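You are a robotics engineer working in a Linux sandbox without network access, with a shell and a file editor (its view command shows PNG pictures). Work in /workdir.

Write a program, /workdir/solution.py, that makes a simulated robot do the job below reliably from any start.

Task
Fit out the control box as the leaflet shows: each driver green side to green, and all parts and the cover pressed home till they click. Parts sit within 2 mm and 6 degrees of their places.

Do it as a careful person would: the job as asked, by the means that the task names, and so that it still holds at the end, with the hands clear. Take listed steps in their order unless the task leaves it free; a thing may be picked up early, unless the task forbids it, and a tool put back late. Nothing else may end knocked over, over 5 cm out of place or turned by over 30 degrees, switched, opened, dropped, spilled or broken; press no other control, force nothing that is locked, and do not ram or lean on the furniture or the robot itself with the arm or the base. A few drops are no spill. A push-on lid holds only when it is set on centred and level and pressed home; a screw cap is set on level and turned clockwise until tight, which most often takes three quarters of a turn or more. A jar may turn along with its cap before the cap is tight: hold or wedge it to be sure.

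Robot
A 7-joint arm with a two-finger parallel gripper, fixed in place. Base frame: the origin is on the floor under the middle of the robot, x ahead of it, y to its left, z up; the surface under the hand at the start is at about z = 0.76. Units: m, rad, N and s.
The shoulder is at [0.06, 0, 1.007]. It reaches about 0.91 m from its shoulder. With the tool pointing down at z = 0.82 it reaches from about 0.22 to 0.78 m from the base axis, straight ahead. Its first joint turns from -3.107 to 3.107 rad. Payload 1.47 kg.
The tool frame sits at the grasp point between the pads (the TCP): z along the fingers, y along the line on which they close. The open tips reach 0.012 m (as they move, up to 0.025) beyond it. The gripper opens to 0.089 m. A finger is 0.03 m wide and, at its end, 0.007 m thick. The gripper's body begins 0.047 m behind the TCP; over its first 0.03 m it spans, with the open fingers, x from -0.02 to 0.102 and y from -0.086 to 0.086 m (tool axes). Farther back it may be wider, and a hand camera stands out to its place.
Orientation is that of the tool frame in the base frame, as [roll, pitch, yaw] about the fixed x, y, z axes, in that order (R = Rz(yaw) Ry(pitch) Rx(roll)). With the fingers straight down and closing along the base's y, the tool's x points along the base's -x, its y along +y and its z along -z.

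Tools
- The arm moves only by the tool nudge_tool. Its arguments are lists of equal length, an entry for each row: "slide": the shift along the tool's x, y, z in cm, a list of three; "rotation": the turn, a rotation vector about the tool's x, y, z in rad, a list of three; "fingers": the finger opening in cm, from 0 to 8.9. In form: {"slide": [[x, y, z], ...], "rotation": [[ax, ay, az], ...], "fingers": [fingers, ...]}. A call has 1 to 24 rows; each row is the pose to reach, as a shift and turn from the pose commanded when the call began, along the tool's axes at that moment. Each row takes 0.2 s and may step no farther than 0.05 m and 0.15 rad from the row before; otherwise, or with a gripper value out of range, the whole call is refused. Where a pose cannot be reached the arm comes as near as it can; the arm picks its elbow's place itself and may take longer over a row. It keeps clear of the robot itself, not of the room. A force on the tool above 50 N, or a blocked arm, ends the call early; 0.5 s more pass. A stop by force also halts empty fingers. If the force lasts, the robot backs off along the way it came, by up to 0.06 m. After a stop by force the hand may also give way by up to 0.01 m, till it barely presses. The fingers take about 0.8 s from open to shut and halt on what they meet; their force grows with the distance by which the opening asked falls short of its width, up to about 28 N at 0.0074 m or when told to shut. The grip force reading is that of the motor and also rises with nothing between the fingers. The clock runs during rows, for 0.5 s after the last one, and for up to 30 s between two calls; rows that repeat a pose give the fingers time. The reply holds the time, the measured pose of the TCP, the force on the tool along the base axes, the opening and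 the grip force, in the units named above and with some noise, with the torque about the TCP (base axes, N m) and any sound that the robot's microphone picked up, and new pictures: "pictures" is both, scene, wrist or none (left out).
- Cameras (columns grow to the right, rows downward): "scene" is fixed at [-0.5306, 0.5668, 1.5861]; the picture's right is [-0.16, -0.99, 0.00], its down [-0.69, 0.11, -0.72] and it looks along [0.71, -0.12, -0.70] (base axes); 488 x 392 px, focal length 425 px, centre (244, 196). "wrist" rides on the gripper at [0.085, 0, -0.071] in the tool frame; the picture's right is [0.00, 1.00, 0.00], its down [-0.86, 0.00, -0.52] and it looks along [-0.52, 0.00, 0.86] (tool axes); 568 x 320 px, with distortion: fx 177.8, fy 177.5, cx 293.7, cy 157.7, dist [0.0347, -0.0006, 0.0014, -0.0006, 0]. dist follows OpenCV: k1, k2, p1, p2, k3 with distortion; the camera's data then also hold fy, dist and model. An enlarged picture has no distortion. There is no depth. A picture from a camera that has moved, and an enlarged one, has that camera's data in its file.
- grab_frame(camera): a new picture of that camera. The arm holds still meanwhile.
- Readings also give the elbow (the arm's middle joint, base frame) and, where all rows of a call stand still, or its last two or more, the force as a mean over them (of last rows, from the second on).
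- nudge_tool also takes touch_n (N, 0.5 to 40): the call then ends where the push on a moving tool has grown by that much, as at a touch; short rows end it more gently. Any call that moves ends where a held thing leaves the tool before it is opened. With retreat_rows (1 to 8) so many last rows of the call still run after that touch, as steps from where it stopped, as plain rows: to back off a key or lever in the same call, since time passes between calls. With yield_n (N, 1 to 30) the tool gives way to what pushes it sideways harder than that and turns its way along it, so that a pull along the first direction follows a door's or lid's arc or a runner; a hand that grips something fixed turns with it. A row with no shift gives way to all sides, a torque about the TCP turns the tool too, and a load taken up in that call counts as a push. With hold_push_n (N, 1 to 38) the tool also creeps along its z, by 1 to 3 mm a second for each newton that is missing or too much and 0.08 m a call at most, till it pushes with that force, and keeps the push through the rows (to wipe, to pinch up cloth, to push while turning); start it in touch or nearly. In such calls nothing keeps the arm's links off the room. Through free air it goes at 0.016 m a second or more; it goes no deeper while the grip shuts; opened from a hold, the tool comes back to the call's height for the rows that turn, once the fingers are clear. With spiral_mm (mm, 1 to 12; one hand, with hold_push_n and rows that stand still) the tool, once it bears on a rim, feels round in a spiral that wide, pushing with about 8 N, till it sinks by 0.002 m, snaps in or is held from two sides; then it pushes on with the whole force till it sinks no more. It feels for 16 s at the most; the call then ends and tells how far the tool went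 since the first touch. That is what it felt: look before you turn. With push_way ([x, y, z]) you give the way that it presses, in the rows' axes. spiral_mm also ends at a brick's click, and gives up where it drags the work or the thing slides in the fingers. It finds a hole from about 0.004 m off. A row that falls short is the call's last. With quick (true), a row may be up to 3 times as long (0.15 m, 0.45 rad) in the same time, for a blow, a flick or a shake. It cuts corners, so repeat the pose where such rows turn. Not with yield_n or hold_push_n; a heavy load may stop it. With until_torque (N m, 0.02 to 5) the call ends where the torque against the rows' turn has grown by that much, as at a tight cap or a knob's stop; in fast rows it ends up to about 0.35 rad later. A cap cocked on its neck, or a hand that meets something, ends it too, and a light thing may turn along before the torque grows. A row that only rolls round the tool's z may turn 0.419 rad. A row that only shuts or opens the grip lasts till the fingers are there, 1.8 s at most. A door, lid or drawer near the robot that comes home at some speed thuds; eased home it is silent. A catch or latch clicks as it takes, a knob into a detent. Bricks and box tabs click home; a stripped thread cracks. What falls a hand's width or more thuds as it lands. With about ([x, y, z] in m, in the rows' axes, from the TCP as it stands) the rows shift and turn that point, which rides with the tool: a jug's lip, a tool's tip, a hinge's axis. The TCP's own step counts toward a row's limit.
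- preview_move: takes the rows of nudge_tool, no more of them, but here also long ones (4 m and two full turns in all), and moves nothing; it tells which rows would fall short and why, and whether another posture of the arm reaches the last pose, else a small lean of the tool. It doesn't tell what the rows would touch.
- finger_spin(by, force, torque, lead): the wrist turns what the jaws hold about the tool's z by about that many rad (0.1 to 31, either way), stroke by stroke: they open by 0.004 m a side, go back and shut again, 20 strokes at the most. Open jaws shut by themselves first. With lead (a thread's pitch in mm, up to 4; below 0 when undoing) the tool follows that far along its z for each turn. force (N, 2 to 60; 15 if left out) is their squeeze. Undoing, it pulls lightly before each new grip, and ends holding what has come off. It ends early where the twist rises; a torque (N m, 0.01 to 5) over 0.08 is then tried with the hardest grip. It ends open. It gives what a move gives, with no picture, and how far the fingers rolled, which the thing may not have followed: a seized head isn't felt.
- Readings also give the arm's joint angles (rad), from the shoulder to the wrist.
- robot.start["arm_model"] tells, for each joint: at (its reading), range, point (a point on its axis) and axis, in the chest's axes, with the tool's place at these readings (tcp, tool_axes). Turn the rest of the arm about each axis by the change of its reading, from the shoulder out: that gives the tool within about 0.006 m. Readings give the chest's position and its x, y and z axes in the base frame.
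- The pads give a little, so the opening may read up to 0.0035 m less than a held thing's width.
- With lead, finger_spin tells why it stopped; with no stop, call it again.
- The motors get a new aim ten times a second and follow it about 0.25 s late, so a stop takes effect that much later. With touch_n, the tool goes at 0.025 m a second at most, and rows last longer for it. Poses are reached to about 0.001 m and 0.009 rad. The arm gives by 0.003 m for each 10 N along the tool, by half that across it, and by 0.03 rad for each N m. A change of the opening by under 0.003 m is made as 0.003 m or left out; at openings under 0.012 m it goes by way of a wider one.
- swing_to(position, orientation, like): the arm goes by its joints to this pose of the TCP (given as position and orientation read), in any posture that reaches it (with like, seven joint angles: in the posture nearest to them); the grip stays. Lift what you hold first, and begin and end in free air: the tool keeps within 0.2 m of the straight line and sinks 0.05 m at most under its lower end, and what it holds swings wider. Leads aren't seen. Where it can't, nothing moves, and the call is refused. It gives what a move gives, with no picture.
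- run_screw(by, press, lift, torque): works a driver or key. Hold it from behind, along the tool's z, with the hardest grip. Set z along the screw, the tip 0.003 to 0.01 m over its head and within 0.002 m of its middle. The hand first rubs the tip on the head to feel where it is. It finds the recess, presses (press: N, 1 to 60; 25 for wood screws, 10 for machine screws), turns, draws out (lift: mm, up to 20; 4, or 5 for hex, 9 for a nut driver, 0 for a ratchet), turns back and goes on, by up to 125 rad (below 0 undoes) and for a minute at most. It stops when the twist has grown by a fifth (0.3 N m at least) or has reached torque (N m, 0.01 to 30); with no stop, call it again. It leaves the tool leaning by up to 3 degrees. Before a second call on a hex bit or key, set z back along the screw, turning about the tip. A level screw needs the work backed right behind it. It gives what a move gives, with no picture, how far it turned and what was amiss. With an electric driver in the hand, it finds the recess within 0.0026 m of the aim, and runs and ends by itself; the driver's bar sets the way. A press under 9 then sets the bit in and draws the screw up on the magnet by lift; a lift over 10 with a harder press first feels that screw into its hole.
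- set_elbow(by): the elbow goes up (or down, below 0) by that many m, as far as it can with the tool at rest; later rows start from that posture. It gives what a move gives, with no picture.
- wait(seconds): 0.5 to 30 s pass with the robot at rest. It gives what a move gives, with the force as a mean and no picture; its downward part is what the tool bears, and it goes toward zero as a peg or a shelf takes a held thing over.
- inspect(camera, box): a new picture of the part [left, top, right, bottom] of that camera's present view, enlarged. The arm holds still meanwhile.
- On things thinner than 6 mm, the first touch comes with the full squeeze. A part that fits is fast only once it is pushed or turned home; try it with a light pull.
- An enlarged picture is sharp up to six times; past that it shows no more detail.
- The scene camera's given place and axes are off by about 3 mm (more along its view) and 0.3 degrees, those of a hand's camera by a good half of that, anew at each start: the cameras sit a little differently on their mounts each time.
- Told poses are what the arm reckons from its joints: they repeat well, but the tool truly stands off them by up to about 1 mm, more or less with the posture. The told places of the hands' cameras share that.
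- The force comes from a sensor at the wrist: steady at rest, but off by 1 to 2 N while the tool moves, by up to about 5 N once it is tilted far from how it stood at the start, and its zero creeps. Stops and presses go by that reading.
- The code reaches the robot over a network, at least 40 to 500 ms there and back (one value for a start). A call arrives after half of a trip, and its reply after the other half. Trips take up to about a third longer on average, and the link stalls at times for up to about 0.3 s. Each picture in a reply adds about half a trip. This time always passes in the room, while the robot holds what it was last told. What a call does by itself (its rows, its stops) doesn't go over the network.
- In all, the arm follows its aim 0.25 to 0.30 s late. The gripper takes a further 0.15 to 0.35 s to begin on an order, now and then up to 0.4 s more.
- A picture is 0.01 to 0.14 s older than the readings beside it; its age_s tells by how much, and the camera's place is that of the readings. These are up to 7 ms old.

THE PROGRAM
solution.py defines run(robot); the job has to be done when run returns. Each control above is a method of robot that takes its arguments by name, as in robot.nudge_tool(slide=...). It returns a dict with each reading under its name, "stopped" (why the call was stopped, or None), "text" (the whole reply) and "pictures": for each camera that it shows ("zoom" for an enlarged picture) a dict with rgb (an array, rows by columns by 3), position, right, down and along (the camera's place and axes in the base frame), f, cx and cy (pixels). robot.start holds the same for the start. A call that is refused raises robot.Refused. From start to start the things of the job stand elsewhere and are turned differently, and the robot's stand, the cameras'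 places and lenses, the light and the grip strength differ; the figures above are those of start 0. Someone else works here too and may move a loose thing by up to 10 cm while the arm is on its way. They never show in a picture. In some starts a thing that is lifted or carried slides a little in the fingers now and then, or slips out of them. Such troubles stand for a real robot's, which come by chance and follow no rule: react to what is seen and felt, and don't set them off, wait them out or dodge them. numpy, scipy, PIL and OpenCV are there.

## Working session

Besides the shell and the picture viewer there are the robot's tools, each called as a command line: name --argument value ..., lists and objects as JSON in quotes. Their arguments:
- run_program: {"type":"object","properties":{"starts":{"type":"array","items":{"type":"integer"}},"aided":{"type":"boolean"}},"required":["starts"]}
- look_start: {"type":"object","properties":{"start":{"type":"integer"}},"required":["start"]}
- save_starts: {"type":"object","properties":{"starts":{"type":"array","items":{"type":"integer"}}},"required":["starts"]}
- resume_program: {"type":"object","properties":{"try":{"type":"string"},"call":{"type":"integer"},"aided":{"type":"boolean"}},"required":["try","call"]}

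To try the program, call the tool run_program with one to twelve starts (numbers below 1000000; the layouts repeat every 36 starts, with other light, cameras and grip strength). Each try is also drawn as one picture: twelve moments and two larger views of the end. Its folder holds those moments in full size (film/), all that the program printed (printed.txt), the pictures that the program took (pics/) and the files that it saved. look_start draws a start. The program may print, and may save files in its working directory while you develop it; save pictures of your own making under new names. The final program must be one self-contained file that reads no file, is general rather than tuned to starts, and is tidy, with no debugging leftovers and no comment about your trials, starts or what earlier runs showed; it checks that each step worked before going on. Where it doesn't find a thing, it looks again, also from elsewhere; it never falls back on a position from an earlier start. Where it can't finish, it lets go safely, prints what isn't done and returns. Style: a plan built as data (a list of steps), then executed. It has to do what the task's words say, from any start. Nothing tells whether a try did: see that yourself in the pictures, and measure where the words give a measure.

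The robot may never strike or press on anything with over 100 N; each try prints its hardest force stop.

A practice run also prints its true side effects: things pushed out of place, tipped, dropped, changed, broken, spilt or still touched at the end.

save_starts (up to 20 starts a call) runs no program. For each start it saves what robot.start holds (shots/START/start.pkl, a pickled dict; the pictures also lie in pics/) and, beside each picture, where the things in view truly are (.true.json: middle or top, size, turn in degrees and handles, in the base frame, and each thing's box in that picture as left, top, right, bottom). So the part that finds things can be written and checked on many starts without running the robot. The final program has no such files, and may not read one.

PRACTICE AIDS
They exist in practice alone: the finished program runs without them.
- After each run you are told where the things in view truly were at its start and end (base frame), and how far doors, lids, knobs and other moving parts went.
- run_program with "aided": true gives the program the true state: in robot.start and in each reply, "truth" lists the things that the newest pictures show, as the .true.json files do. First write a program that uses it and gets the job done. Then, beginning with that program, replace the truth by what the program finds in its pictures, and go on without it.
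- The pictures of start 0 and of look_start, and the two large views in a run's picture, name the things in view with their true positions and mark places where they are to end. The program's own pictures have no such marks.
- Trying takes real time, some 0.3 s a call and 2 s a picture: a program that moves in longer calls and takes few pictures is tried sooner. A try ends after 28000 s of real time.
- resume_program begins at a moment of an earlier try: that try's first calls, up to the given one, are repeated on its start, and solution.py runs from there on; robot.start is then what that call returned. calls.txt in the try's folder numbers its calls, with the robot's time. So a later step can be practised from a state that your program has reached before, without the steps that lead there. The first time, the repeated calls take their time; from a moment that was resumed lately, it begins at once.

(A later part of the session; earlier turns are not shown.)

```bash
cd /workdir; cat src/e_room.py
```

```text
# ---------------------------------------------------------------- the bench and what is on it

def bench_grid(edge, pitch, height, depths):
    """Points on the stretch of bench where the things of the job may lie."""
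    return carry(edge, sheet(np.arange(*depths, pitch), np.arange(-800, 800, pitch), height))


class Room:
    """What is known of the bench, and how to move over it without touching anything."""

    def __init__(self, arm):
        self.arm = arm
        self.edge = None
        self.poses = {}
        self.clamps = []
        self.fitted = []
        self.views = []
        self.details = []
        self.emptied = []
        self.doubted = []
        self.carried, self.load = None, NOTHING
        self.stale = False

    def parts(self):
        """The parts in the box, as (shape, pose) pairs."""
        return [(part.shape, self.poses[BOX] @ part.seat) for part in self.fitted]

    def things(self):
        return [thing for thing in self.poses.items() if thing[0] is not self.carried] + self.parts()

    def relief(self, middle):
        """A function for the height of what stands under points near a place, or within a margin of them."""
        heights = surface(self.things(), (middle + square(241, 1)).reshape(-1, 3)).reshape(241, 241)
        grown = [cv2.dilate(heights, np.ones((size, size))) for size in (1, 3, 5, 7)]

        def ground(points, margin=1):
            cells = np.clip(points - middle + 120.5, 0, 240).astype(int)
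            return grown[margin][cells[..., 0], cells[..., 1]]
        return ground

    def refit(self, shape, views):
        """Make a big thing's pose better with close pictures of a piece of it."""
        poses = self.poses[shape], fit(shape, self.poses[shape], views, (3, 2, 1.5, 1), (2, 2, 0.01, 1e-4, 1e-4, 0.02))
        self.poses[shape] = max(poses, key=lambda pose: support(shape, pose, views, 1))

    def remember(self, view, more=()):
        """Note which of a picture's rays end on the bench or on a known thing."""
        view.clear = cv2.erode(cv2.medianBlur(view.colour("ground"), 3), np.ones((2, 2)))
        for shape, pose in [*self.things(), *more]:
            if shape is not TRAY:
                view.clear = np.maximum(view.clear, view.outline(shape, pose))
        view.clear[int(max(view.centre[1] + PALM_SLOPE * view.focal, 0)):] = 0
        return view

    def doubt(self, points, views, margin):
        """For each row of points, how many were never seen to be clear."""
        height = np.maximum(points[..., 2:] - BENCH - margin, 0)
        clear = (self.depth(points) < 12) | (height[..., 0] > 290)
        for view, share in product(views, (0, 0.5, 1)):
            column = points * [1, 1, 0] + Z * (BENCH + share * height)
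            clear = np.maximum(clear, view.sample(view.clear, column))
        return np.clip(1.6 - 2 * clear, 0, 1).sum(1)

    def risk(self, points, views, margin):
        """For each row of points, how many are in doubt or come near a known thing."""
        flat = points.reshape(-1, 3)
        near = np.zeros(len(flat))
        for shape, pose in self.things() + self.clamps:
            local = carry(inverse(pose), flat)
            close = np.linalg.norm(local - shape.middle, axis=1) < shape.radius + margin
            near[close] = np.maximum(near[close], np.clip(1.5 - 1.5 * shape.distance(local[close]) / margin, 0, 2))
        return 2 * near.reshape(points.shape[:2]).sum(1) + self.doubt(points, views, margin)

    def depth(self, points):
        """How far the points lie behind the bench's front edge."""
        return carry(inverse(self.edge), points)[..., 0]

    def body_risk(self, poses, extra=NOTHING):
        points = np.r_[BODY_POINTS, self.load, extra]
        return 2 * self.risk(np.array([carry(pose, points) for pose in poses]), self.views, 8)

    def best(self, poses, costs, extra=NOTHING):
        """The index of the pose that is easiest to reach and least likely to touch anything."""
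        strains = np.array([self.arm.strain(pose) for pose in poses])
        if strains.min() > 100:
            raise NoRoom("out of reach")
        return (costs + np.where(strains > 100, np.inf, strains) + self.body_risk(poses, extra)).argmin()

    def aloft(self, pose, height, leeway, upright):
        """The pose raised to a height and shifted toward a lane behind the edge; if asked, with the fingers down."""
        tip = carry(pose, TIP)
        tip += Z * max(BENCH + height - tip[2], 0) + np.clip(125 - self.depth(tip), *leeway) * self.edge[:3, 0]
        return tool_at(tip, turn(upright * turn_onto(pose[:3, 2], -Z)) @ axes_of(pose))

    def route(self, up, over, spin, back, early, extra):
        """A way from one raised pose to another that climbs only where it must, and the cost of its climbing.

        It bends by `back` toward the robot, and makes the share `early` of its turn in its first half.
        """
        blend = [up] + glide(up, over, spin)
        middle = (carry(up, TIP) + carry(over, TIP)) / 2 - back * self.edge[:3, 0]
        via = tool_at(middle, axes_of(blend[int(early * (len(blend) - 1))]))
        first = wrap(heading(via[:3, 1]) - heading(up[:3, 1]) - early * spin) + early * spin
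        way, lifts = [up] + glide(up, via, first) + glide(via, over, spin - first), np.arange(0, 280, 25)
        table = [[self.arm.within_reach(shift(lift * Z) @ pose) for lift in lifts] for pose in way]
        levels = np.array([(self.body_risk(row, extra) + lifts / 80).argmin() if risk > 0.3 else 0
                           for row, risk in zip(table, self.body_risk([row[0] for row in table], extra))])
        apart = np.abs(np.arange(len(way)) - np.arange(len(way))[:, None])
        levels = (levels - np.maximum(apart - 1, 0)).max(1)
        return [row[k] for row, k in zip(table, levels)], lifts[levels].mean() / (20 if self.carried else 50)

    def sink(self, goal):
        """Come down to the goal warily, since somebody may have put a thing there."""
        tilting = abs(tilt_of(goal) - tilt_of(self.arm.pose)) > 0.2
        if self.arm.follow(glide(self.arm.aim, goal, pace=10), touch_n=12 if tilting else 6):
            self.stale = True
            self.arm.rise(20)
            raise Trouble("something is in the way")

    def travel(self, goal):
        """Go to the goal by the lowest way that is clear; a load is kept over the bench, in case it slips."""
        arm = self.arm
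        arm.untangle()
        extra = lattice([-16, 16], np.array([-1, 1]) * (arm.width / 2 + 10), [TIP[2] + 6])
        hang = carry(goal, TIP)[2] - carry(goal, np.r_[extra, self.load])[:, 2].min()
        far, spin = gap(arm.tip, carry(goal, TIP)) > 70, arm.spin_to(goal)
        height = hang + (14 if not far else 40 if self.carried else 70)
        # Turning while the hand leans much can turn the wrist over.
        hazard = 6 * max(tilt_of(arm.pose) - 0.3, tilt_of(goal) - 0.3, 0) * min(abs(spin) + far, 1.5)
        leeways = {(0, 0): 0, (0, 75): -1.5, (-80, 75): -1.2, (-160, 75): -1} if far and self.carried else {(0, 0): 0}
        ways = product((0,) if self.carried else (0, 120), (0.5, 0, 1), leeways, {0, hazard > 0.3})
        least = np.inf
        for cost, (back, early, leeway, upright) in sorted(
                (0.02 * w[0] + 0.3 * (w[1] != 0.5) + leeways[w[2]] - hazard * w[3], w) for w in ways):
            if cost < least - 0.2:
                ends = [self.aloft(pose, height, leeway, upright) for pose in (arm.aim, goal)]
                way, climb = self.route(*ends, spin, back, early, extra)
                up, over = (tool_at(carry(way[k], TIP), axes_of(pose)) for k, pose in ((0, arm.aim), (-1, goal)))
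                way = glide(arm.aim, up, pace=20) + glide(up, way[0]) + way[1:-1] + glide(way[-1], over)
                descent = glide(over, goal, pace=20)
                twist = max(abs(arm.wrist(pose)[1]) for pose in way)
                cost += climb + self.body_risk(way + descent, extra).sum() + 10 * max(twist - 2.9, 0)
                if cost < least:
                    least, chosen = cost, way + [pose for pose in descent if carry(pose, TIP)[2] > BENCH + hang + 60]
        if chosen[-1][2, 3] - goal[2, 3] < 8:
            arm.follow(chosen + glide(chosen[-1], goal, pace=20))
        else:
            arm.follow(chosen)
            self.sink(goal)

    def stand_over(self, point, offsets, yaw=None, spins=np.arange(-4, 5) / 2, tilt=0.0, unlike=None):
        """Go to where a point lies at one of some offsets in the tool's frame, to see it unlike from another eye."""
        bearing = heading(point - self.arm.shoulder)
        yaw = bearing if yaw is None else yaw
        poses, costs = [], []
        for offset, spin, lean, rise in product(offsets, spins, (0, 0.15, 0.3, 0.45, 0.6), (0, 40, 90)):
            axes = turn(-lean * level(bearing + np.pi / 2)) @ tool_axes(yaw + spin, tilt)
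            poses.append(tool_at(point, axes, offset + Z * rise))
            costs.append(abs(spin) + 2 * lean + rise / 20)
            if unlike is not None:
                apart = np.linalg.norm(unit(carry(poses[-1], CAMERA) - point) - unit(unlike - point))
                costs[-1] += 20 * max(0.5 - apart, 0)
        fingers = finger_points(self.arm.width)[::4]
        pose = poses[self.best(poses, costs, fingers)]
        if self.body_risk([pose], fingers)[0] > 10:
            raise NoRoom("the hand has no room to look")
        self.travel(pose)

    # ------------------------------------------------------------ the big things

    def make_out(self, view):
        """Find the bench's front edge and, roughly, the big things in a wide picture; tells whether it shows them."""
        edge, contrast = front_edge(view)
        grid, found = bench_grid(edge, 4, 0, (40, 330)), {}
        for shape in (BOX, COVER, TRAY):
            poses = [fit(shape, pose, [view], (8, 6, 4, 3), FLAT) for pose in standing_poses(shape, view, grid, 5)]
            found[shape] = max(poses, key=lambda p: support(shape, p, [view], 3) + colour_score(shape, p, view) / 5e4)
        if contrast < 0.1 or support(BOX, found[BOX], [view], 3) < 0.1:
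            return False
        if self.fitted and found[BOX][:3, 0] @ self.poses[BOX][:3, 0] < 0:
            found[BOX] = found[BOX] @ FLIPS[1]
        grid = bench_grid(edge, 4, 28, (100, 520))
        teal = cv2.blur(view.sample(view.evidence("teal"), grid), (27, 25))
        self.clamps = [(CLAMP, shift(grid[p] - 28 * Z) @ axes_of(edge)) for p in peaks(teal, 30, 1) if teal[p] > 0.2]
        self.poses, self.edge = found, edge
        self.views = [self.remember(view)]
        return True

    def overview(self):
        """Look at the bench from high above, if need be from several sides."""
        arm = self.arm
        arm.untangle()
        for bearing in (0, 0.6, -0.6):
            arm.rise_to(300)
            goal = tool_at(590 * level(bearing) + Z * (BENCH + 520), tool_axes(bearing, 0.4), CAMERA)
            arm.follow(glide(arm.aim, goal, arm.spin_to(goal)))
            arm.lift_elbow()
            arm.set_gain()
            if self.make_out(arm.look()):
                return
        raise Trouble("the control box is nowhere to be seen")

    def measure_box(self):
        """Fit the box from three sides, which also tells how the camera sits on the hand."""
        arm, middle = self.arm, carry(self.poses[BOX], BOX.middle)
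        views = []
        for spin, tilt in ((0.9, 0), (0, 0.3), (-0.9, 0)):
            self.stand_over(middle, [(35, 0, 115)], heading(middle) + spin, (0, -0.3, 0.3, -0.6, 0.6), tilt)
            views.append(arm.look(middle, 165, self.parts()))
            self.views.append(self.remember(arm.look()))
        pose, mount = calibrate(BOX, self.poses[BOX], views)
        if min(support(BOX, pose, [view], 1) for view in views) < 0.2:
            raise Trouble("the box is not where it was seen")
        self.poses[BOX], arm.mount = pose, mount
        for view in self.views + self.details:
            view.pose = view.told @ mount
        trays = [fit(TRAY, self.poses[TRAY] @ flip, self.details, (5, 3, 2, 1.5), FLAT) for flip in FLIPS]
        self.poses[TRAY] = max(trays, key=lambda tray: support(TRAY, tray, self.details, 1.5))

    def locate(self, shape):
        """Find the box or the cover anew, since somebody may have moved it."""
        arm, near = self.arm, self.poses[shape][:3, 3] * [1, 1, 0] + Z * BENCH
        aside = np.array([60, 0, 30]) * (self.carried is COVER)
        self.stand_over(near, [aside + (45, 0, 250)])
        view = arm.look(near, 380)
        poses = [shift(near) @ turn(heading(self.poses[shape][:3, 0]) * Z)]
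        poses += standing_poses(shape, view, near + square(64, 4), 2)
        poses = [fit(shape, pose, [view], (6, 4, 3, 2), FLAT) for pose in poses]
        pose = max(poses, key=lambda p: colour_score(shape, p, view))
        middle, views = carry(pose, shape.middle), []
        self.poses[shape] = pose
        for offset in ((70, 0, 130), (0, 30, 140)):
            self.stand_over(middle, [aside + offset])
            views.append(arm.look(middle, 200, self.parts() * (shape is BOX)))
        poses = [fit(shape, pose, views, (4, 3, 2, 1.5, 1), FLAT)]
        if shape is COVER and min(gap(place, self.poses[BOX][:3, 3]) for place in (near, middle)) < 160:
            poses += perched_poses(views, middle)
        self.poses[shape] = max(poses, key=lambda p: support(shape, p, views, 1.5))
        if support(shape, self.poses[shape], views, 1.5) < 0.15:
            self.stale = True
            raise Trouble("the box or its cover is not where it was seen")
        return self.poses[shape]

    # ------------------------------------------------------------ the loose parts

    def scan(self, spot):
        """Two pictures from above that show the bench from front to back around a spot."""
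        self.stand_over(spot, [(-20, 0, 345)], heading(self.edge[:3, 0]), (0,), 0.2)
        self.keep(self.arm.look())
        return [self.arm.look(spot + way * self.edge[:3, 0], 230, self.parts()) for way in (-85, 85)]

    def keep(self, view):
        """Add a wide picture to the first few and the last few."""
        self.views = self.views[:6] + self.views[6:][-3:] + [self.remember(view)]

    def survey(self, stations=(-60, 230), depths=(170,)):
        """Scan the bench at stations along its edge, counted from the box, and at depths behind the edge."""
        along = carry(inverse(self.edge), self.poses[BOX][:3, 3])[1]
        self.emptied, self.details = [], []
        for depth, station in product(depths, stations):
            spot = carry(self.edge, [depth, along + station, 0])
            if gap(spot, self.arm.shoulder) < 950:
                with suppress(NoRoom):
                    self.details += self.scan(spot)

    def doubts(self, place):
        """How often something near this place has proved not to be the part that was sought."""
        return sum(gap(place, other) < 30 for other in self.doubted)

    def patches(self, colour, views, grid):
        """Patches of a colour as (score, place) pairs, with less weight on those that proved to be something else."""
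        found = []
        for view in views:
            for score, place in spots(view, colour, grid):
                rise = surface(self.things(), place[None])[0] + 8 - place[2]
                place = place + (view.eye - place) * rise / (view.eye[2] - place[2])
                found.append((score * 0.3 ** self.doubts(place), place))
        return found

    def sightings(self, colour, near=None):
        """Where a colour shows, the likeliest first: in the survey, or else in a new scan around a point."""
        if near is None:
            found = [(score * np.interp(self.depth(place), (280, 360), (1, 0.4)), place)
                     for score, place in self.patches(colour, self.details, bench_grid(self.edge, 2, 8, (0, 560)))
                     if all(gap(place, other) > 16 for other in self.emptied)]
        else:
            spot = near * [1, 1, 0] + Z * BENCH
            found = self.patches(colour, self.scan(spot), spot + 8 * Z + square(160, 2))
            found = [(score / (50 + gap(place, near)), place) for score, place in found]
        places = []
        for _, place in sorted(found, key=lambda spot: -spot[0]):
            if gap(place, self.arm.shoulder) < 880 and all(gap(place, other) > 16 for other in places):
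                places.append(place)
        return places

    def close_look(self, colour, near):
        """Two close pictures of a part that should lie near a point, and the point made better."""
        arm = self.arm
        self.stand_over(near, [(60, 0, 100)], heading(near - arm.shoulder) + 1.3 * np.sin(2 * self.doubts(near)))
        self.keep(arm.look())
        found = self.patches(colour, [arm.look(near, 120, self.parts())], near + square(50, 2))
        if not found:
            return None, near
        near = max(found, key=lambda spot: spot[0] / (15 + gap(spot[1], near)))[1]
        first = arm.look(near, 80, self.parts())
        offsets = [(-10, 30, 100), (-10, -30, 100), (45, 85, 95), (45, -85, 95)]
        self.stand_over(near, offsets, heading(arm.pose[:3, 0]), (0, -0.4, 0.4), unlike=first.eye)
        return [first, arm.look(near, 80, self.parts())], near
```

```bash
cd /workdir; cat src/f_hand.py
```

```text
# ---------------------------------------------------------------- handling

SIDE_TILT = 1.38
Grasp = namedtuple("Grasp", "tool opening width cheeks")


def grip_axes(across, lean=0.0):
    """Tool axes that close along a direction and point down, but for a lean about that direction."""
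    down = unit(across * across[2] - Z)
    axes = np.eye(4)
    axes[:3, :3] = np.array([np.cross(across, down), across, down]).T
    return axes @ turn(-lean * Y)


def tilted_pose(corner, yaw, tilt=SIDE_TILT):
    """The hand tilted, or on its side, with the lower corner of the fingertips at a point."""
    return tool_at(corner, tool_axes(yaw, tilt), TIP - 15 * X)


def coverage(tool, cheeks):
    """The share of the worse covered of two faces that lies between the fingers."""
    x, _, z = carry(inverse(tool), cheeks).transpose(2, 0, 1)
    return (np.clip(15 - np.abs(x), 0, 1) * np.clip(TIP[2] - z, 0, 1)).mean(1).min()


class Hand:
    """Finding loose parts, gripping them, turning them upright and setting them down."""

    def __init__(self, arm, room):
        self.arm, self.room = arm, room
        self.stage = None
        self.grasp = None
        self.held = None
        self.tare = 0.0
        self.stuck = 0
        self.start_afresh()

    def start_afresh(self):
        """Forget the part that was handled last."""
        self.last_seen = None
        self.expected = []
        self.fresh = []
        self.failed = []
        self.shoved = 0
        self.room.doubted = []

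    # ------------------------------------------------------------ finding

    def examine(self, part, near):
        """How surely the part lies near a point, and its pose."""
        room, expected = self.room, self.expected
        views, near = room.close_look(part.colour, near)
        if not views:
            return 0, None
        for shape in (BOX, TRAY):
            if shape.distance(carry(inverse(room.poses[shape]), [near]))[0] < 15:
                room.refit(shape, views)
        seat = room.poses[BOX] @ part.seat
        if gap(near, seat[:3, 3]) < 20:
            expected = [shift(rise * Z) @ seat for rise in (0, 2.7, PIN)]
            for view in views:
                view.others = room.parts() + [(BOX, room.poses[BOX])]
        score, pose = find_pose(part.shape, views, near, room.things(), expected)
        self.fresh = [room.remember(view, [(part.shape, pose)]) for view in views]
        if any(np.linalg.norm(pose[:3, 3] - seat[:3, 3]) < 8 for _, seat in room.parts()):
            return 0, None
        share, fill = np.max([colour_shares(part.shape, pose, view, part.colour) for view in views], 0)
        return score * (0.4 + 0.6 * share) * min(share * fill / part.solid, 1), pose

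    def places(self, colour):
        """Places to look for a part: where it was, around there, and then all over the bench."""
        room = self.room
        for place in room.sightings(colour)[:3] if self.last_seen is None else [self.last_seen]:
            yield place
            if self.last_seen is not None or not room.doubts(place):
                with suppress(NoRoom):
                    yield from room.sightings(colour, place)[:2]
        self.last_seen = None
        for stations, depths, count in (((-60, 230), (170,), 2), ((320, 60, -220, -460), (170, 410), 6)):
            room.survey(stations, depths)
            for _ in range(count):
                yield from room.sightings(colour)[:1]

    def find(self, part):
        """The pose of a loose part."""
        for place in self.places(part.colour):
            self.room.emptied.append(place)
            for sure in (0.28, 0.22):
                try:
                    score, pose = self.examine(part, place)
                except NoRoom:
                    score, pose = 0, shift(place)
                if score > sure:
                    self.last_seen, self.expected = carry(pose, part.shape.middle), []
                    return pose
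                if pose is not None:
                    self.room.doubted.append(place)
                if score < 0.15:
                    break
        raise Trouble(f"the {part.name} is nowhere to be seen")

    def expect(self, shape, pose):
        """Note where a thing should be found next."""
        self.last_seen, self.expected = carry(pose, shape.middle), [pose]

    # ------------------------------------------------------------ gripping

    def finger_risk(self, tools, openings):
        """For each pose, how likely the fingers are to come down on something, the more so if the like has failed."""
        fingers = np.array([carry(tool, finger_points(opening)) for tool, opening in zip(tools, openings)])
        ground, wary = self.room.relief(fingers.mean((0, 1))), 1 + 2 * len(self.failed)
        hits = [(fingers[..., 2] < ground(fingers, margin)).sum(1) for margin in (1, 2, 3)]
        alike = sum(np.exp(-(np.linalg.norm((tools - tool)[:, :3] @ [*point, 1], axis=1) / spread) ** 2)
                    for tool, (point, spread) in product(self.failed, ((TIP, 6), (CAMERA, 50))))
        between = np.array([carry(tool, lattice(np.linspace(-15, 15, 5), np.linspace(-0.4, 0.4, 5) * opening, [TIP[2]]))
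                            for tool, opening in zip(tools, openings)])
        return (2 * hits[0] + wary * (0.5 * np.minimum(hits[1], 3) + 0.15 * np.minimum(hits[2], 3)) + 2.5 * alike
                + 0.6 * self.room.doubt(np.concatenate([fingers, between], 1), self.fresh or self.room.views, 1.5))

    def choose(self, options):
        """The best of some (grasp, cost) pairs, and its cost with all risks."""
        options = [option for option in options if self.arm.strain(option[0].tool) < 100]
        if not options:
            return None, np.inf
        grasps, costs = zip(*options)
        tools = np.array([grasp.tool for grasp in grasps])
        costs = costs + self.finger_risk(tools, [grasp.opening for grasp in grasps])
        best = self.room.best(tools, costs)
        return grasps[best], costs[best] + self.room.body_risk([tools[best]])[0]

    def close_on(self, grasp, shape, pose, overshoot=0.0, anyhow=False):
        """Come straight down from just above a grasp and shut the fingers, if need be on whatever sides they meet."""
        arm = self.arm
        arm.grip(grasp.opening)
        self.tare = arm.force[2]
        if arm.feel(shift(-overshoot * Z) @ grasp.tool):
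            arm.rise(0.3)
        if arm.pose[2, 3] - grasp.tool[2, 3] > 2.5 and coverage(arm.pose, grasp.cheeks) < 0.3:
            raise Trouble("the fingers came down on something")
        arm.grip(0)
        self.grasp = grasp._replace(width=max(arm.width + 0.5, 4.5)) if anyhow else grasp
        self.check_hold()
        self.held = inverse(arm.pose) @ pose
        self.held[1, 3] -= carry(inverse(arm.pose), grasp.cheeks)[..., 1].mean()
        spans = [np.linspace(lo, hi, 2 + int((hi - lo) / 35)) for lo, hi in zip(shape.lo.min(0), shape.hi.max(0))]
        self.room.carried, self.room.load = shape, carry(self.held, lattice(*spans))

    def check_hold(self):
        if abs(self.arm.width - self.grasp.width + 0.5) > 2:
            raise Trouble("the fingers don't hold it as they should")

    def take_from_above(self, grasp, shape, pose, overshoot=0.0, anyhow=False):
        if grasp is None:
            raise Trouble("the fingers have no room")
        self.failed.append(grasp.tool)
        self.room.travel(shift(32 * Z) @ grasp.tool)
        self.close_on(grasp, shape, pose, overshoot, anyhow)

    def lift_alone(self):
        """Lift a part a little, and make sure by the weight that nothing else comes with it."""
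        arm, start = self.arm, self.arm.aim
        arm.rise(14)
        arm.grip(0)
        self.check_hold()
        if self.tare - arm.force[2] > 0.6:
            arm.feel(start)
            self.let_go()
            raise Trouble("the fingers caught hold of something else")
        self.failed.pop()

    def top_grasps(self, part, pose):
        """Ways to take a lying part from above, squarely or not, with their costs."""
        shape, ground = part.shape, self.room.relief(pose[:3, 3])
        corners = carry(pose, shape.corners)
        spare = np.clip(0.075 * np.ptp(corners[:, 2]), 0.6, 2)
        for axis, swing, margin in product(range(3), np.arange(-2, 3) * 0.35, (5, 2.5)):
            across, cheeks = carry(turn(swing * Z), pose[:3, axis]), carry(pose, shape.cheeks(axis))
            if abs(across[2]) > 0.65:
                continue
            if abs(across[2]) < 0.04:
                across = unit(across * [1, 1, 0])
            extent, middle = corners @ across, cheeks.mean((0, 1))
            middle += across * ((extent.min() + extent.max()) / 2 - middle @ across)
            opening, down = np.ptp(extent) + 2 * margin, grip_axes(across)[:3, 2]
            swept = swept_points(opening)
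            for lean, slide in product(np.arange(-5, 6) * 0.15, np.arange(-4, 5) * 4):
                axes = grip_axes(across, lean)
                tool = tool_at(middle + slide * unit(axes[:3, 0] * [1, 1, 0]), axes)
                points = carry(tool, swept)
                tool = shift(down * ((points[:, 2] - ground(points)).min() - spare) / -down[2]) @ tool
                covered = coverage(tool, cheeks)
                cost = ((1, 0, 3)[axis] + 5 * abs(swing) + 3 * abs(lean) + 2.5 - margin / 2 + abs(slide) / 12
                        + np.interp(covered, (0.15, 0.35, 1), (9, 4, 0)))
                if covered > 0.15:
                    for flip in FLIPS:
                        yield Grasp(tool @ flip, opening, np.ptp(extent), cheeks), cost

    def pushes(self, body, ground):
        """The best few shifts, with their costs, that take some points to where there is room and reach."""
        room, middle = self.room, body.mean(0)
        pushes = np.array([length * level(a) for length in (15, 30, 55, 85) for a in np.arange(24) * np.pi / 12])
        ways = np.concatenate([body + share * pushes[:, None] for share in (0.25, 0.5, 0.75, 1)], 1)
        ends = middle + pushes
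        around = ends[:, None] + [radius * level(a) for radius in (8, 16, 24) for a in np.arange(12) * np.pi / 6]
        views = self.fresh + room.views[-1:]
        cramped = [room.body_risk([tool_at(end, tool_axes(yaw)) for end in ends]) for yaw in np.arange(4) * np.pi / 2]
        costs = (40 * (ways[..., 2] + 1.5 < ground(ways)).mean(1) + 40 * room.doubt(ways, views, 1.5) / ways.shape[1]
                 + 12 * (np.abs(ground(around) - ground(ends)[:, None]) > 1).mean(1)
                 + 0.2 * room.doubt(around, views, 1.5) + 0.5 * np.mean(cramped, 0)
                 + np.maximum(45 - room.depth(ends), 0) + np.linalg.norm(pushes, axis=1) / 30
                 + [max(gap(end, self.arm.shoulder) - 710, 0) / 10 for end in ends])
        return [(pushes[k], costs[k]) for k in costs.argsort()[:40]]

    def shoves(self, part, pose):
        """Ways to push a part along with the fingertips, as (cost, tool, opening, push)."""
        corners, ground = carry(pose, part.shape.corners), self.room.relief(pose[:3, 3])
        body = carry(pose, part.shape.edge_points[::len(part.shape.edge_points) // 40])
        stances = [*product([np.pi], (0, 0.3, 0.5, 0.75)), (0, 0), (0, -0.3), *product((1.57, -1.57), (-0.3, 0, 0.4))]
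        for (push, cost), (spin, tilt), opening in product(self.pushes(body, ground), stances, (0, 9)):
            course = turn(heading(push) * Z)
            points, thing = carry(tool_axes(spin, tilt), swept_points(opening)), corners @ course[:3, :3]
            low = points[points[:, 2] < points[:, 2].min() + np.ptp(thing[:, 2]) + 1]
            rear = thing[thing[:, 0] < thing[:, 0].mean(), 2].max()
            for aside in (0, 4, -4):
                place = [thing[:, 0].min() - 2.5 - low[:, 0].max(), thing[:, 1].mean() + aside - low[:, 1].mean(), 0]
                way = np.concatenate([carry(course, points + place) + share * push for share in np.linspace(0, 1, 6)])
                place[2] = (ground(way) - way[:, 2]).max() + 0.8
                overlap = rear - place[2] - points[:, 2].min()
                if overlap > 1.5:
                    yield (cost + 8 / overlap + 2 * abs(tilt) + abs(aside) / 3 + (opening == 0) * gap(push, 0) / 40,
                           course @ shift(place) @ tool_axes(spin, tilt), opening, push + 2.5 * unit(push))

    def shove(self, part, pose):
        """Push a part that is hard to grip into the open, or nearer."""
        arm, room = self.arm, self.room
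        self.shoved += 1
        options = [option for option in self.shoves(part, pose) if arm.strain(option[1]) < 100]
        if not options:
            return
        costs, tools, openings, pushes = zip(*options)
        ends = [shift(push) @ tool for push, tool in zip(pushes, tools)]
        wakes = np.array([carry(tool, finger_points(opening)[::2]) + np.linspace(0.2, 1, 5)[:, None, None] * push
                          for _, tool, opening, push in options]).reshape(len(options), -1, 3)
        best = room.best(tools, costs + self.finger_risk(np.array(tools), openings) + room.body_risk(ends)
                         + 0.4 * room.doubt(wakes, self.fresh + room.views[-1:], 1.5))
        _, tool, opening, push = options[best]
        self.failed.append(tool)
        room.travel(shift(32 * Z) @ tool)
        arm.grip(opening)
        if arm.feel(tool):
            arm.rise(0.5)
        if carry(arm.pose, finger_points(opening))[:, 2].min() > carry(pose, part.shape.corners)[:, 2].max() - 1.5:
            raise Trouble("the hand came down on something")
        self.failed.pop()
        start = arm.aim
        arm.follow(glide(start, shift(push) @ start, pace=4), touch_n=4)
        self.expect(part.shape, shift((arm.pose - start)[:3, 3] - 2.5 * unit(push)) @ pose)
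        arm.move(shift(-3 * unit(push)) @ arm.aim)
        arm.rise(30)
        arm.grip(32)

    def seat_cost(self, tool):
        """The cost of working at a socket so: the camera should have the box in view, the fingers room."""
        room = self.room
        box, fingers = room.poses[BOX], carry(tool, finger_points(20))
        outward = np.clip(carry(inverse(box), tool[:3, 3])[0] / 15, -3, 3) * (tool[:3, 0] @ box[:3, 0])
        cramped = sum(shape.distance(carry(inverse(pose), fingers)).min() < 3 for shape, pose in room.parts())
        return outward + 20 * cramped

    def upright_grasps(self, part, pose):
        """Ways to take a standing part by its ends so that it can be put on its socket."""
        seat = self.room.poses[BOX] @ part.seat
        cheeks, width = carry(pose, part.shape.cheeks(1)), np.ptp(part.shape.corners[:, 1])
        for sign, lean in product((1, -1), (0, -0.08, 0.08)):
            grip = tool_at(0 * Z, grip_axes(sign * Y, lean))
            cost = self.arm.strain(seat @ grip) + self.room.body_risk([seat @ grip])[0] + self.seat_cost(seat @ grip)
            yield Grasp(pose @ grip, width + 10, width, cheeks), cost + 20 * abs(lean)

    # ------------------------------------------------------------ turning upright

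    def overhang(self, spot, way):
        """How far the block on the hand's back hangs past the bench's edge in a grip from the side."""
        inward, along, _ = way @ self.room.edge[:3, :3]
        return 116 * inward - 17 * abs(along) - self.room.depth(spot)

    def choose_stage(self):
        """A clear spot at the front edge, with x along the way that the hand points to grip from the side."""
        arm, room = self.arm, self.room
        stages, poses, costs = [], [], []
        for along, depth, slant in product(range(-700, 700, 20), (50, 62, 74, 86), np.arange(-6, 7) * 0.15):
            stage = room.edge @ shift([depth, along, 0]) @ turn(slant * Z)
            spot, yaw = stage[:3, 3], heading(stage[:3, 0])
            across, reach = abs(wrap(yaw - heading(spot - arm.shoulder))), gap(spot, arm.shoulder)
            if across > 1 and 430 < reach < 703 and self.overhang(spot, stage[:3, 0]) > 8:
                stages.append(stage)
                poses.append(tilted_pose(spot, yaw))
                costs.append(2 * abs(across - 1.15) + 2 * abs(slant) + reach / 300 + 100 / depth)
        rings = [radius * level(a) + height * Z for a in np.arange(20) * np.pi / 10
                 for radius, height in ((20, 4), (40, 4), (65, 30), (90, 62), (120, 75), (120, 150))]
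        around = np.array([carry(stage, rings) for stage in stages])
        self.stage = stages[room.best(poses, costs + room.risk(around, room.views, 8))]

    def side_axes(self, pose):
        """The level axis of a part to grip it across, and the way to come at it, its top first."""
        axis = 1 if abs(pose[2, 1]) < abs(pose[2, 0]) + 0.3 else 0
        way = unit(np.cross(pose[:3, axis], Z))
        return axis, way * (-1 if way @ (pose[:3, 2] - 0.3 * self.stage[:3, 0]) > 0 else 1)

    def on_stage(self, pose):
        axis, way = self.side_axes(pose)
        return (gap(pose[:3, 3], self.stage[:3, 3]) < 22 and self.overhang(pose[:3, 3], way) > 1
                and way @ self.stage[:3, 0] > 0.96 and abs(pose[2, axis]) < 0.12)

    def take_from_side(self, part, pose):
        """Grip a part on the stage with the hand on its side, and bring the hand upright."""
        shape = part.shape
        axis, way = self.side_axes(pose)
        cheeks, width = carry(pose, shape.cheeks(axis)), np.ptp(shape.corners[:, axis])
        corner = pose[:3, 3] + 10 * way
        if abs(pose[2, 2]) < 0.7:
            # Where the plane through the part at the height of its bite meets the bench.
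            corner = carry(pose, part.bite * Z)
            corner += way * (way @ pose[:3, 2]) * pose[2, 2] * (corner[2] - BENCH)
        corner[2] = BENCH + 0.6
        grasp = Grasp(tilted_pose(corner, heading(way)), width + 12, width, cheeks)
        self.failed.append(grasp.tool)
        self.room.travel(tool_at(corner + 55 * Z, tool_axes(heading(way))))
        self.room.sink(shift(32 * Z) @ grasp.tool)
        self.close_on(grasp, shape, pose, 2.5)
        self.straighten()
        self.check_hold()
        self.failed.pop()

    def straighten(self):
        """Lift the hand a little and bring the fingers to point down."""
        arm = self.arm
        arm.rise(14)
        arm.move(tool_at(arm.tip + 2 * Z, tool_axes(heading(arm.pose[:3, 1]) + np.pi / 2)))
        arm.lift_elbow()

    def set_down(self, part, goals):
        """Put the held part down in the best of some (pose, cost) pairs."""
        arm, shape = self.arm, part.shape
        costs, tools = [], []
        for (goal, cost), rock in product(goals, np.arange(-3, 4) * 0.07):
            pose = turn_about(goal[:3, 3], rock * (goal @ inverse(self.held))[:3, 1]) @ goal
            tool = pose @ inverse(self.held)
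            fingers = carry(tool, finger_points(arm.width))[:, 2].min()
            tools.append(shift(Z * (BENCH - min(fingers, shape.lowest(pose)))) @ tool)
            costs.append(cost + 10 * abs(rock) + 0.8 * max(shape.lowest(pose) - fingers + 1, 0))
        tool = tools[self.room.best(tools, costs)]
        self.room.travel(shift(16 * Z) @ tool)
        arm.feel(shift(-3 * Z) @ tool)
        self.room.stale |= arm.pose[2, 3] > tool[2, 3] + 9
        self.let_go()

    def let_go(self):
        """Open the fingers, note where the thing now is, and rise clear of it."""
        arm, room = self.arm, self.room
        arm.grip(self.grasp.width + 9)
        pose = arm.pose @ self.held
        self.expect(room.carried, room.carried.settled(pose))
        if room.carried in room.poses:
            room.poses[room.carried] = pose
        room.carried, room.load = None, NOTHING
        arm.rise(35)

    def lay_on_stage(self, part, pose):
        """Set the held part down so that its top faces the hand that will come from the side."""
        rest = part.shape.settled(pose)
        rest = shift((self.stage[:3, 3] - rest[:3, 3]) * [1, 1, 0]) @ rest
        swing = heading(self.stage[:3, 0]) - heading(self.side_axes(rest)[1])
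        self.set_down(part, [(turn_about(rest[:3, 3], swing * Z) @ rest, 0)])

    def stand_on_stage(self, part):
        """Set the held part down as it now hangs, turned whichever way suits the hand."""
        rest = part.shape.settled(self.arm.pose @ self.held)
        rest = shift((self.stage[:3, 3] + 10 * self.room.edge[:3, 0] - rest[:3, 3]) * [1, 1, 0]) @ rest
        swings = np.arange(-4, 5) * 0.4
        self.set_down(part, [(turn_about(rest[:3, 3], swing * Z) @ rest, abs(swing)) for swing in swings])

    def bring_to_stage(self, part, pose):
        """Carry a lying part to the stage, or else first shove it into the open."""
        grasp, cost = self.choose(self.top_grasps(part, pose))
        if cost > 9 + 3 * self.shoved:
            self.shove(part, pose)
            return
        thin = np.ptp(carry(pose, part.shape.corners)[:, 2]) < 8
        self.take_from_above(grasp, part.shape, pose, 2.5 * thin, anyhow=True)
        self.lift_alone()
        self.lay_on_stage(part, pose)

    def take_upright(self, part, pose):
        """Handle a loose part until it hangs in the fingers with its pins down."""
        for _ in range(8):
            upright = pose[2, 2] > 0.97
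            if upright and part.shape.lowest(pose) < BENCH + 3:
                pose = part.shape.settled(pose)
            grasp, cost = self.choose(self.upright_grasps(part, pose) if upright else [])
            if cost < 20:
                self.take_from_above(grasp, part.shape, pose)
                self.lift_alone()
                return
            if self.on_stage(pose):
                self.take_from_side(part, pose)
                if not part.keyed and self.held[2, 2] < -0.9 and abs(self.held[1, 1]) > 0.9:
                    return
                self.stand_on_stage(part)
            else:
                self.bring_to_stage(part, pose)
            pose = self.find(part)
        raise Trouble(f"the {part.name} won't stay upright")

    def see_held(self):
        """Measure where the held thing sits in the fingers, in which it may have slid; gives the camera's place."""
        self.check_hold()
        arm, shape = self.arm, self.room.carried
        pose, fingers = arm.pose @ self.held, (fingers_shape(self.grasp.width), arm.pose)
        view = arm.look(carry(pose, shape.middle), 22 + 1.6 * shape.radius, [fingers])

        def rated(start, cost):
            found = fit(shape, start, [view], (2.5, 1.8, 1.2, 0.8, 0.5), (0.8, 1, 1, 0.02, 0.015, 0.02))
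            return support(shape, found, [view]) - cost, found

        results = [rated(shift(-slide * Z) @ pose @ turn(rock * Y), 0.03 * bool(slide) + slide / 250 + 0.6 * abs(rock))
                   for slide, rock in product((0, -1.5, 1.5, 3, 5, 7, 9), (0, -0.12, 0.12))]
        pose = max(results, key=lambda result: result[0])[1]
        if shape is not COVER:
            results = rated(pose, 0), rated(pose @ turn_about(shape.middle, np.pi * X), 0.03)
            pose = max(results, key=lambda result: result[0] + colour_rating(shape, result[1], [view]))[1]
        self.held = inverse(arm.pose) @ pose
        if pose[2, 2] < 0.85:
            raise Trouble("it doesn't hang upright in the fingers")
        return view.eye

    # ------------------------------------------------------------ after a mishap

    def put_aside(self):
        """Lower a held part onto the stage, the cover where it stood; if that keeps failing, lower it just here."""
        arm, room = self.arm, self.room
        goal = tool_at(self.stage[:3, 3] + 10 * room.edge[:3, 0], axes_of(arm.pose))
        if room.carried in room.poses:
            goal = room.poses[room.carried] @ inverse(self.held)
        self.stuck += 1
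        if self.stuck > 3:
            goal = shift(Z * (BENCH - carry(arm.pose, room.load)[:, 2].min())) @ arm.pose
        else:
            arm.rise(15)
            room.travel(shift(35 * Z) @ goal)
        arm.feel(shift(-2 * Z) @ goal)
        self.stuck = 0

    def recover(self):
        """Get the hand upright, empty and clear."""
        arm, room = self.arm, self.room
        if tilt_of(arm.pose) > 0.9:
            self.straighten()
        if room.carried:
            arm.grip(arm.opening)
            arm.grip(arm.opening)
        if room.carried and arm.width > 1.5:
            if room.stale and room.carried not in room.poses:
                room.overview()
                self.choose_stage()
            self.put_aside()
        if room.carried:
            self.let_go()
        else:
            arm.grip(max(arm.width + 9, 30) if arm.opening == 0 else arm.opening)
            arm.rise(40)
```

```bash
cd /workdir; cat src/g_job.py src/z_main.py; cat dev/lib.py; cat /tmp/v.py
```

```text
# ---------------------------------------------------------------- the job

class Job:
    """The steps that the plan is made of."""

    def __init__(self, robot):
        self.arm = Arm(robot)
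        self.room = Room(self.arm)
        self.hand = Hand(self.arm, self.room)
        self.drawn = self.closed = False
        self.mishaps = 0

    def look_round(self):
        self.arm.grip(32)
        self.room.overview()
        self.room.survey()
        self.room.measure_box()
        self.hand.choose_stage()
        self.room.stale, self.mishaps = False, 0

    def recover(self):
        """Free the hand after a mishap, and look round again if things may have moved."""
        self.hand.recover()
        self.mishaps += 1
        if self.hand.stage is not None and (self.room.stale or self.mishaps > 3):
            self.look_round()

    def draw_box_near(self):
        """If a socket is too far to be reached from straight above, slide the box a little by its nearest one."""
        arm, room, hand = self.arm, self.room, self.hand
        box = room.poses[BOX]
        farthest = max((carry(box, part.seat[:3, 3]) for part in PARTS), key=lambda seat: gap(seat, arm.shoulder))
        short = gap(farthest, arm.shoulder) - 690
        if short < 8 or self.drawn:
            return
        grasps = []
        for part, sign in product(PARTS[:4], (1, -1)):
            seat = box @ part.seat
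            cheeks = carry(seat, [lattice([-8, 0, 8], [side * 12.55], [-5, -1]) for side in (-1, 1)])
            grasp = Grasp(seat @ tool_at(-6 * Z, grip_axes(sign * Y)), 32, 25.1, cheeks)
            grasps.append((grasp, abs(part.seat[0, 3]) / 30))
        hand.take_from_above(hand.choose(grasps)[0], BOX, box)
        pull, self.drawn = shift(min(short, 40) * unit((arm.shoulder - farthest) * [1, 1, 0])), True
        try:
            arm.follow(glide(arm.aim, pull @ arm.aim, pace=3), touch_n=15)
        finally:
            hand.let_go()
        hand.start_afresh()
        room.locate(BOX)
        room.survey()

    # ------------------------------------------------------------ the parts

    def box_view(self, point, size=115):
        """A picture of the box around a point of it, past the fingers and the part that they hold."""
        arm, room, hand = self.arm, self.room, self.hand
        others = [(fingers_shape(hand.grasp.width), arm.pose)] + room.parts()
        if room.carried is not COVER:
            others.append((room.carried, arm.pose @ hand.held))
        return arm.look(carry(room.poses[BOX], point), size, others)

    def see_box(self, views, least=0.22):
        """Measure the box with the hand turned as it will work, so that the camera's errors cancel."""
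        boxes = [self.room.poses[BOX] @ shift(3 * way) for way in AROUND]
        boxes = [fit(BOX, box, views, (3, 2, 1.2, 0.8, 0.6), (20, 20, 1, 0.002, 0.002, 0.5)) for box in boxes]
        box = max(boxes, key=lambda pose: support(BOX, pose, views, 1))
        if support(BOX, box, views, 1) < least:
            return False
        self.room.poses[BOX] = box
        return True

    def tool_over(self, seat, offset):
        """The tool's pose that has the held thing at an offset from its seat in the box."""
        return self.room.poses[BOX] @ seat @ shift(offset) @ inverse(self.hand.held)

    def line_up(self, part):
        """Bring the held part over its socket; gives its seat, turned as suits the hand."""
        arm, room, hand = self.arm, self.room, self.hand
        seats = [part.seat] if part.keyed else [part.seat @ flip for flip in FLIPS]
        tools = [self.tool_over(seat, 0 * Z) for seat in seats]
        seat = seats[room.best(tools, [hand.seat_cost(tool) for tool in tools])]
        middle = 0.7 * seat[:3, 3]
        for _ in range(2):
            above = self.tool_over(seat, (PIN + 36) * Z)
            back = [shift(-way * above[:3, 0]) @ above for way in (30, 15, 0)]
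            room.travel(back[room.best(back, [0, 1, 2])])
            hand.see_held()
            view = self.box_view(middle)
            if self.see_box([view]):
                break
            room.locate(BOX)
        arm.move(self.tool_over(seat, (PIN + 30) * Z), pace=15)
        arm.move(self.tool_over(seat, (PIN + 12) * Z), pace=10)
        if not self.see_box([view, self.box_view(middle)]):
            raise Trouble("the box is not where it was seen")
        return seat

    def touch_off(self, part, seat):
        """Touch the socket's rim with the pins: that tells how far they are from the camera."""
        arm, hand = self.arm, self.hand
        hand.see_held()
        arm.move(self.tool_over(seat, [0, 2.7, PIN + 5]), pace=10)
        if not arm.feel(self.tool_over(seat, [0, 2.7, PIN - 4]), 2.5):
            raise Trouble("the pins missed the socket")
        eye, pose = hand.see_held(), arm.pose @ hand.held
        sight = unit(carry(pose, -PIN * Z) - eye)
        height = part.shape.lowest(inverse(self.room.poses[BOX] @ seat) @ pose) - 0.3
        hand.held = inverse(arm.pose) @ shift(-sight * height / sight[2]) @ pose
        arm.rise(3)

    def plug_in(self, part):
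        """Put the held part's pins in their slots, push and let go; tells whether it clicked."""
        arm, hand = self.arm, self.hand
        seat = self.line_up(part)
        for aside in (0, 0, 1.1, -1.1, 2.2, -2.2):
            self.touch_off(part, seat)
            arm.move(self.tool_over(seat, [aside, 0, PIN + 2]))
            arm.feel(self.tool_over(seat, [aside, 0, PIN - 4]), 4)
            clicked, sunk = arm.press(40, PIN + 2, firm=0, balk=20)
            if clicked or sunk > 1.3:
                hand.let_go()
                return clicked
            arm.rise(8)
        raise Trouble("the pins won't go in")

    def press_home(self, part, force):
        """Press on a part that stands in its socket with the shut fingertips; tells whether it is home."""
        arm, room = self.arm, self.room
        seat = room.poses[BOX] @ part.seat
        top = carry(seat, [0, 3 * part.keyed, part.shape.hi[:, 2].max()])
        tools = [tool_at(top, tool_axes(heading(seat[:3, 0])) @ flip) for flip in FLIPS]
        tool = tools[room.best(tools, [-(t[:3, 0] @ arm.pose[:3, 0]) for t in tools])]
        room.travel(shift(16 * Z) @ tool)
        arm.grip(0)
        home = False
        if arm.feel(shift(-3 * Z) @ tool) and arm.tip[2] < top[2] + PIN + 4:
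            home = arm.press(force, PIN)[0] or abs(arm.tip[2] - top[2] + 0.6) < 1.4
        arm.rise(30)
        arm.grip(30)
        return home

    def sits(self, part):
        """Whether a picture shows the part on its socket."""
        arm = self.arm
        seat = self.room.poses[BOX] @ part.seat
        view = arm.look(carry(seat, part.shape.middle), 55, [(fingers_shape(arm.width), arm.pose)] + self.room.parts())
        return colour_shares(part.shape, seat, view, part.colour)[0] > 0.5

    def fit_part(self, part):
        room, hand = self.room, self.hand
        pose = hand.find(part)
        off = inverse(room.poses[BOX] @ part.seat) @ pose
        seen, clicked = gap(off[:3, 3], 0) < 2 and off[2, 3] < 4 and min(off[2, 2], abs(off[0, 0])) > 0.99, False
        if not seen:
            hand.take_upright(part, pose)
            clicked = self.plug_in(part)
        hand.last_seen = carry(room.poses[BOX] @ part.seat, part.shape.middle)
        # A part clicks before it is quite down, so each one is pressed from above. Two of three signs must agree.
        if sum((clicked or seen, self.press_home(part, FIRM if clicked else LIMIT), self.sits(part))) < 2:
            room.stale = True
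            raise Trouble(f"the {part.name} is not home")
        room.fitted.append(part)
        hand.start_afresh()
        self.mishaps = 0

    # ------------------------------------------------------------ the cover

    def fan_grasp(self, pose):
        """The best way to take the cover by its fan, with the fingertips on its top."""
        room, grasps, costs = self.room, [], []
        for quarter, lean in product(range(4), np.arange(-4, 5) * 0.12):
            side = turn(quarter * np.pi / 2 * Z)
            grip = side @ tool_at(44.6 * Z, grip_axes(Y, lean), TIP + 15 * np.sign(lean) * X)
            cheeks = carry(pose @ side, [lattice([-12, 0, 12], [y], [47, 50, 54]) for y in (-20, 20)])
            ends = [room.poses[BOX] @ COVER_SEAT @ shift(50 * Z) @ flip @ grip for flip in FLIPS]
            grasps.append(Grasp(pose @ grip, 54, 40, cheeks))
            costs.append(min(map(self.arm.strain, ends)) + 15 * abs(lean) + 10 * abs((pose @ grip)[2, 1])
                         + 2 * sum(np.allclose(pose @ grip, tool, atol=0.1, rtol=0.01) for tool in self.hand.failed))
        return grasps[room.best([grasp.tool for grasp in grasps], costs)]

    def hold_over_box(self):
        """Bring the held cover over the box; gives its seat, turned as suits the hand."""
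        seats = [COVER_SEAT @ flip for flip in FLIPS]
        tools = [self.tool_over(seat, 50 * Z) for seat in seats]
        best = self.room.best(tools, [0, 0])
        self.room.travel(tools[best])
        self.hand.see_held()
        return seats[best]

    def box_stayed(self):
        """Whether the box, seen dimly through the held cover, still stands where it was measured."""
        box = self.room.poses[BOX]
        seen = self.see_box([self.box_view(BOX.middle, 170)], 0.09) and gap(self.room.poses[BOX][:3, 3], box[:3, 3]) < 4
        self.room.poses[BOX] = box
        return seen

    def close_box(self):
        arm, room, hand = self.arm, self.room, self.hand
        if self.closed:
            return
        pose = room.locate(COVER)
        hand.take_from_above(self.fan_grasp(pose), COVER, pose, 3)
        arm.rise(20 if pose[2, 3] < BENCH + 3 else 55)
        seat = self.hold_over_box()
        if not self.box_stayed():
            room.locate(BOX)
            seat = self.hold_over_box()
        for aside in AROUND:
            arm.move(self.tool_over(seat, 1.5 * aside + 10 * Z), pace=8)
            hand.see_held()
            arm.move(self.tool_over(seat, 1.5 * aside + 8 * Z))
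            clicks = arm.clicks
            if not arm.feel(self.tool_over(seat, 1.5 * aside - 6 * Z)):
                raise Trouble("the cover missed the box")
            arm.press(LIMIT, 8)
            self.closed = arm.clicks > clicks
            if self.closed:
                hand.let_go()
                return
        raise Trouble("the cover won't click")

    def withdraw(self):
        self.arm.rise_to(150)


# ---------------------------------------------------------------- the plan

Step = namedtuple("Step", "name action arguments tries")

PLAN = [
    Step("look the bench over", Job.look_round, (), 3),
    Step("bring the box within reach", Job.draw_box_near, (), 3),
    *[Step(f"fit the {part.name}", Job.fit_part, (part,), 20) for part in PARTS],
    Step("put on the cover", Job.close_box, (), 8),
    Step("take the hand away", Job.withdraw, (), 2),
]


def succeeds(action, robot, tries):
    """Try an action until it goes through; tells whether it did."""
    for _ in range(tries):
        try:
            action()
            return True
        except (Trouble, ValueError, robot.Refused) as trouble:
            print(f"  {trouble}")
    return False


def run(robot):
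    job = Job(robot)
    for index, step in enumerate(PLAN):
        print(step.name)
        for _ in range(step.tries):
            if succeeds(lambda: step.action(job, *step.arguments), robot, 1):
                break
            succeeds(job.recover, robot, 4)
        else:
            succeeds(job.withdraw, robot, 2)
            print("Not done:", "; ".join(left.name for left in PLAN[index:-1]))
            return
    print("The control box is fitted out and closed.")
import glob,os,sys
os.chdir('/tmp')
_src=''.join(open(f).read() for f in sorted(glob.glob('/workdir/src/*.py')))+open('/workdir/dev/dbg.py').read()
exec(compile(_src,'src','exec'),globals())
import builtins
print=builtins.print
def load(run):
    f=open('/workdir/runs/%s/data.pkl'%run,'rb')
    while f.peek(1):
        d=_U(f).load()
        yield from (d if isinstance(d,list) else [d])
class Stub:
    start=None; Refused=RuntimeError
def offline(key):
    job=restore(Stub(),key); job.arm.route=[]
    def follow(poses,**k):
        a=job.arm; a.route=list(poses); a.aim=a.pose=a.route[-1]; a.tip=carry(a.pose,TIP); a.joints=a.joints.copy(); a.joints[6]=-a.wrist(a.pose)[1]; return False
    job.arm.follow=follow
    return job
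exec(open('/workdir/dev/lib.py').read())
P=np.array([711,362,768.])
job=offline('55058_460'); ims=[]
def crop(v,size=160,out=300):
    c=v.project(P); h=size/2*v.focal/np.linalg.norm(P-v.eye); sc=out/2/h
    M=np.array([[sc,0,out/2-sc*c[0]],[0,sc,out/2-sc*c[1]]])
    a=cv2.warpAffine((v.rgb[...,::-1]*255).clip(0,255).astype(np.uint8),M,(out,out),flags=cv2.INTER_CUBIC)
    b=cv2.warpAffine((np.dstack([v.colour('ground'),v.colour('green'),v.colour('orange')])*255).astype(np.uint8),M,(out,out))
    return np.concatenate([a,b])
for v in job.room.details:
    if v.shows(P[None])[0]: ims.append(crop(v)); print([(round(float(s)),p.round()) for s,p in spots(v,'orange',bench_grid(job.room.edge,2,8,(0,560)))])
n=0
for k,d in enumerate(load('043_start23')):
    if d.get('kind')=='pose' and gap(d['near'],P)<15 and n<2:
        n+=1; print(k,d['result'][0],[colour_shares(d['shape'],d['result'][1],v,'orange') for v in d['views']])
        ims+=[crop(v,70) for v in d['views']][:2 if n==1 else 1]
cv2.imwrite('/tmp/m.png',np.concatenate(ims,1))
```

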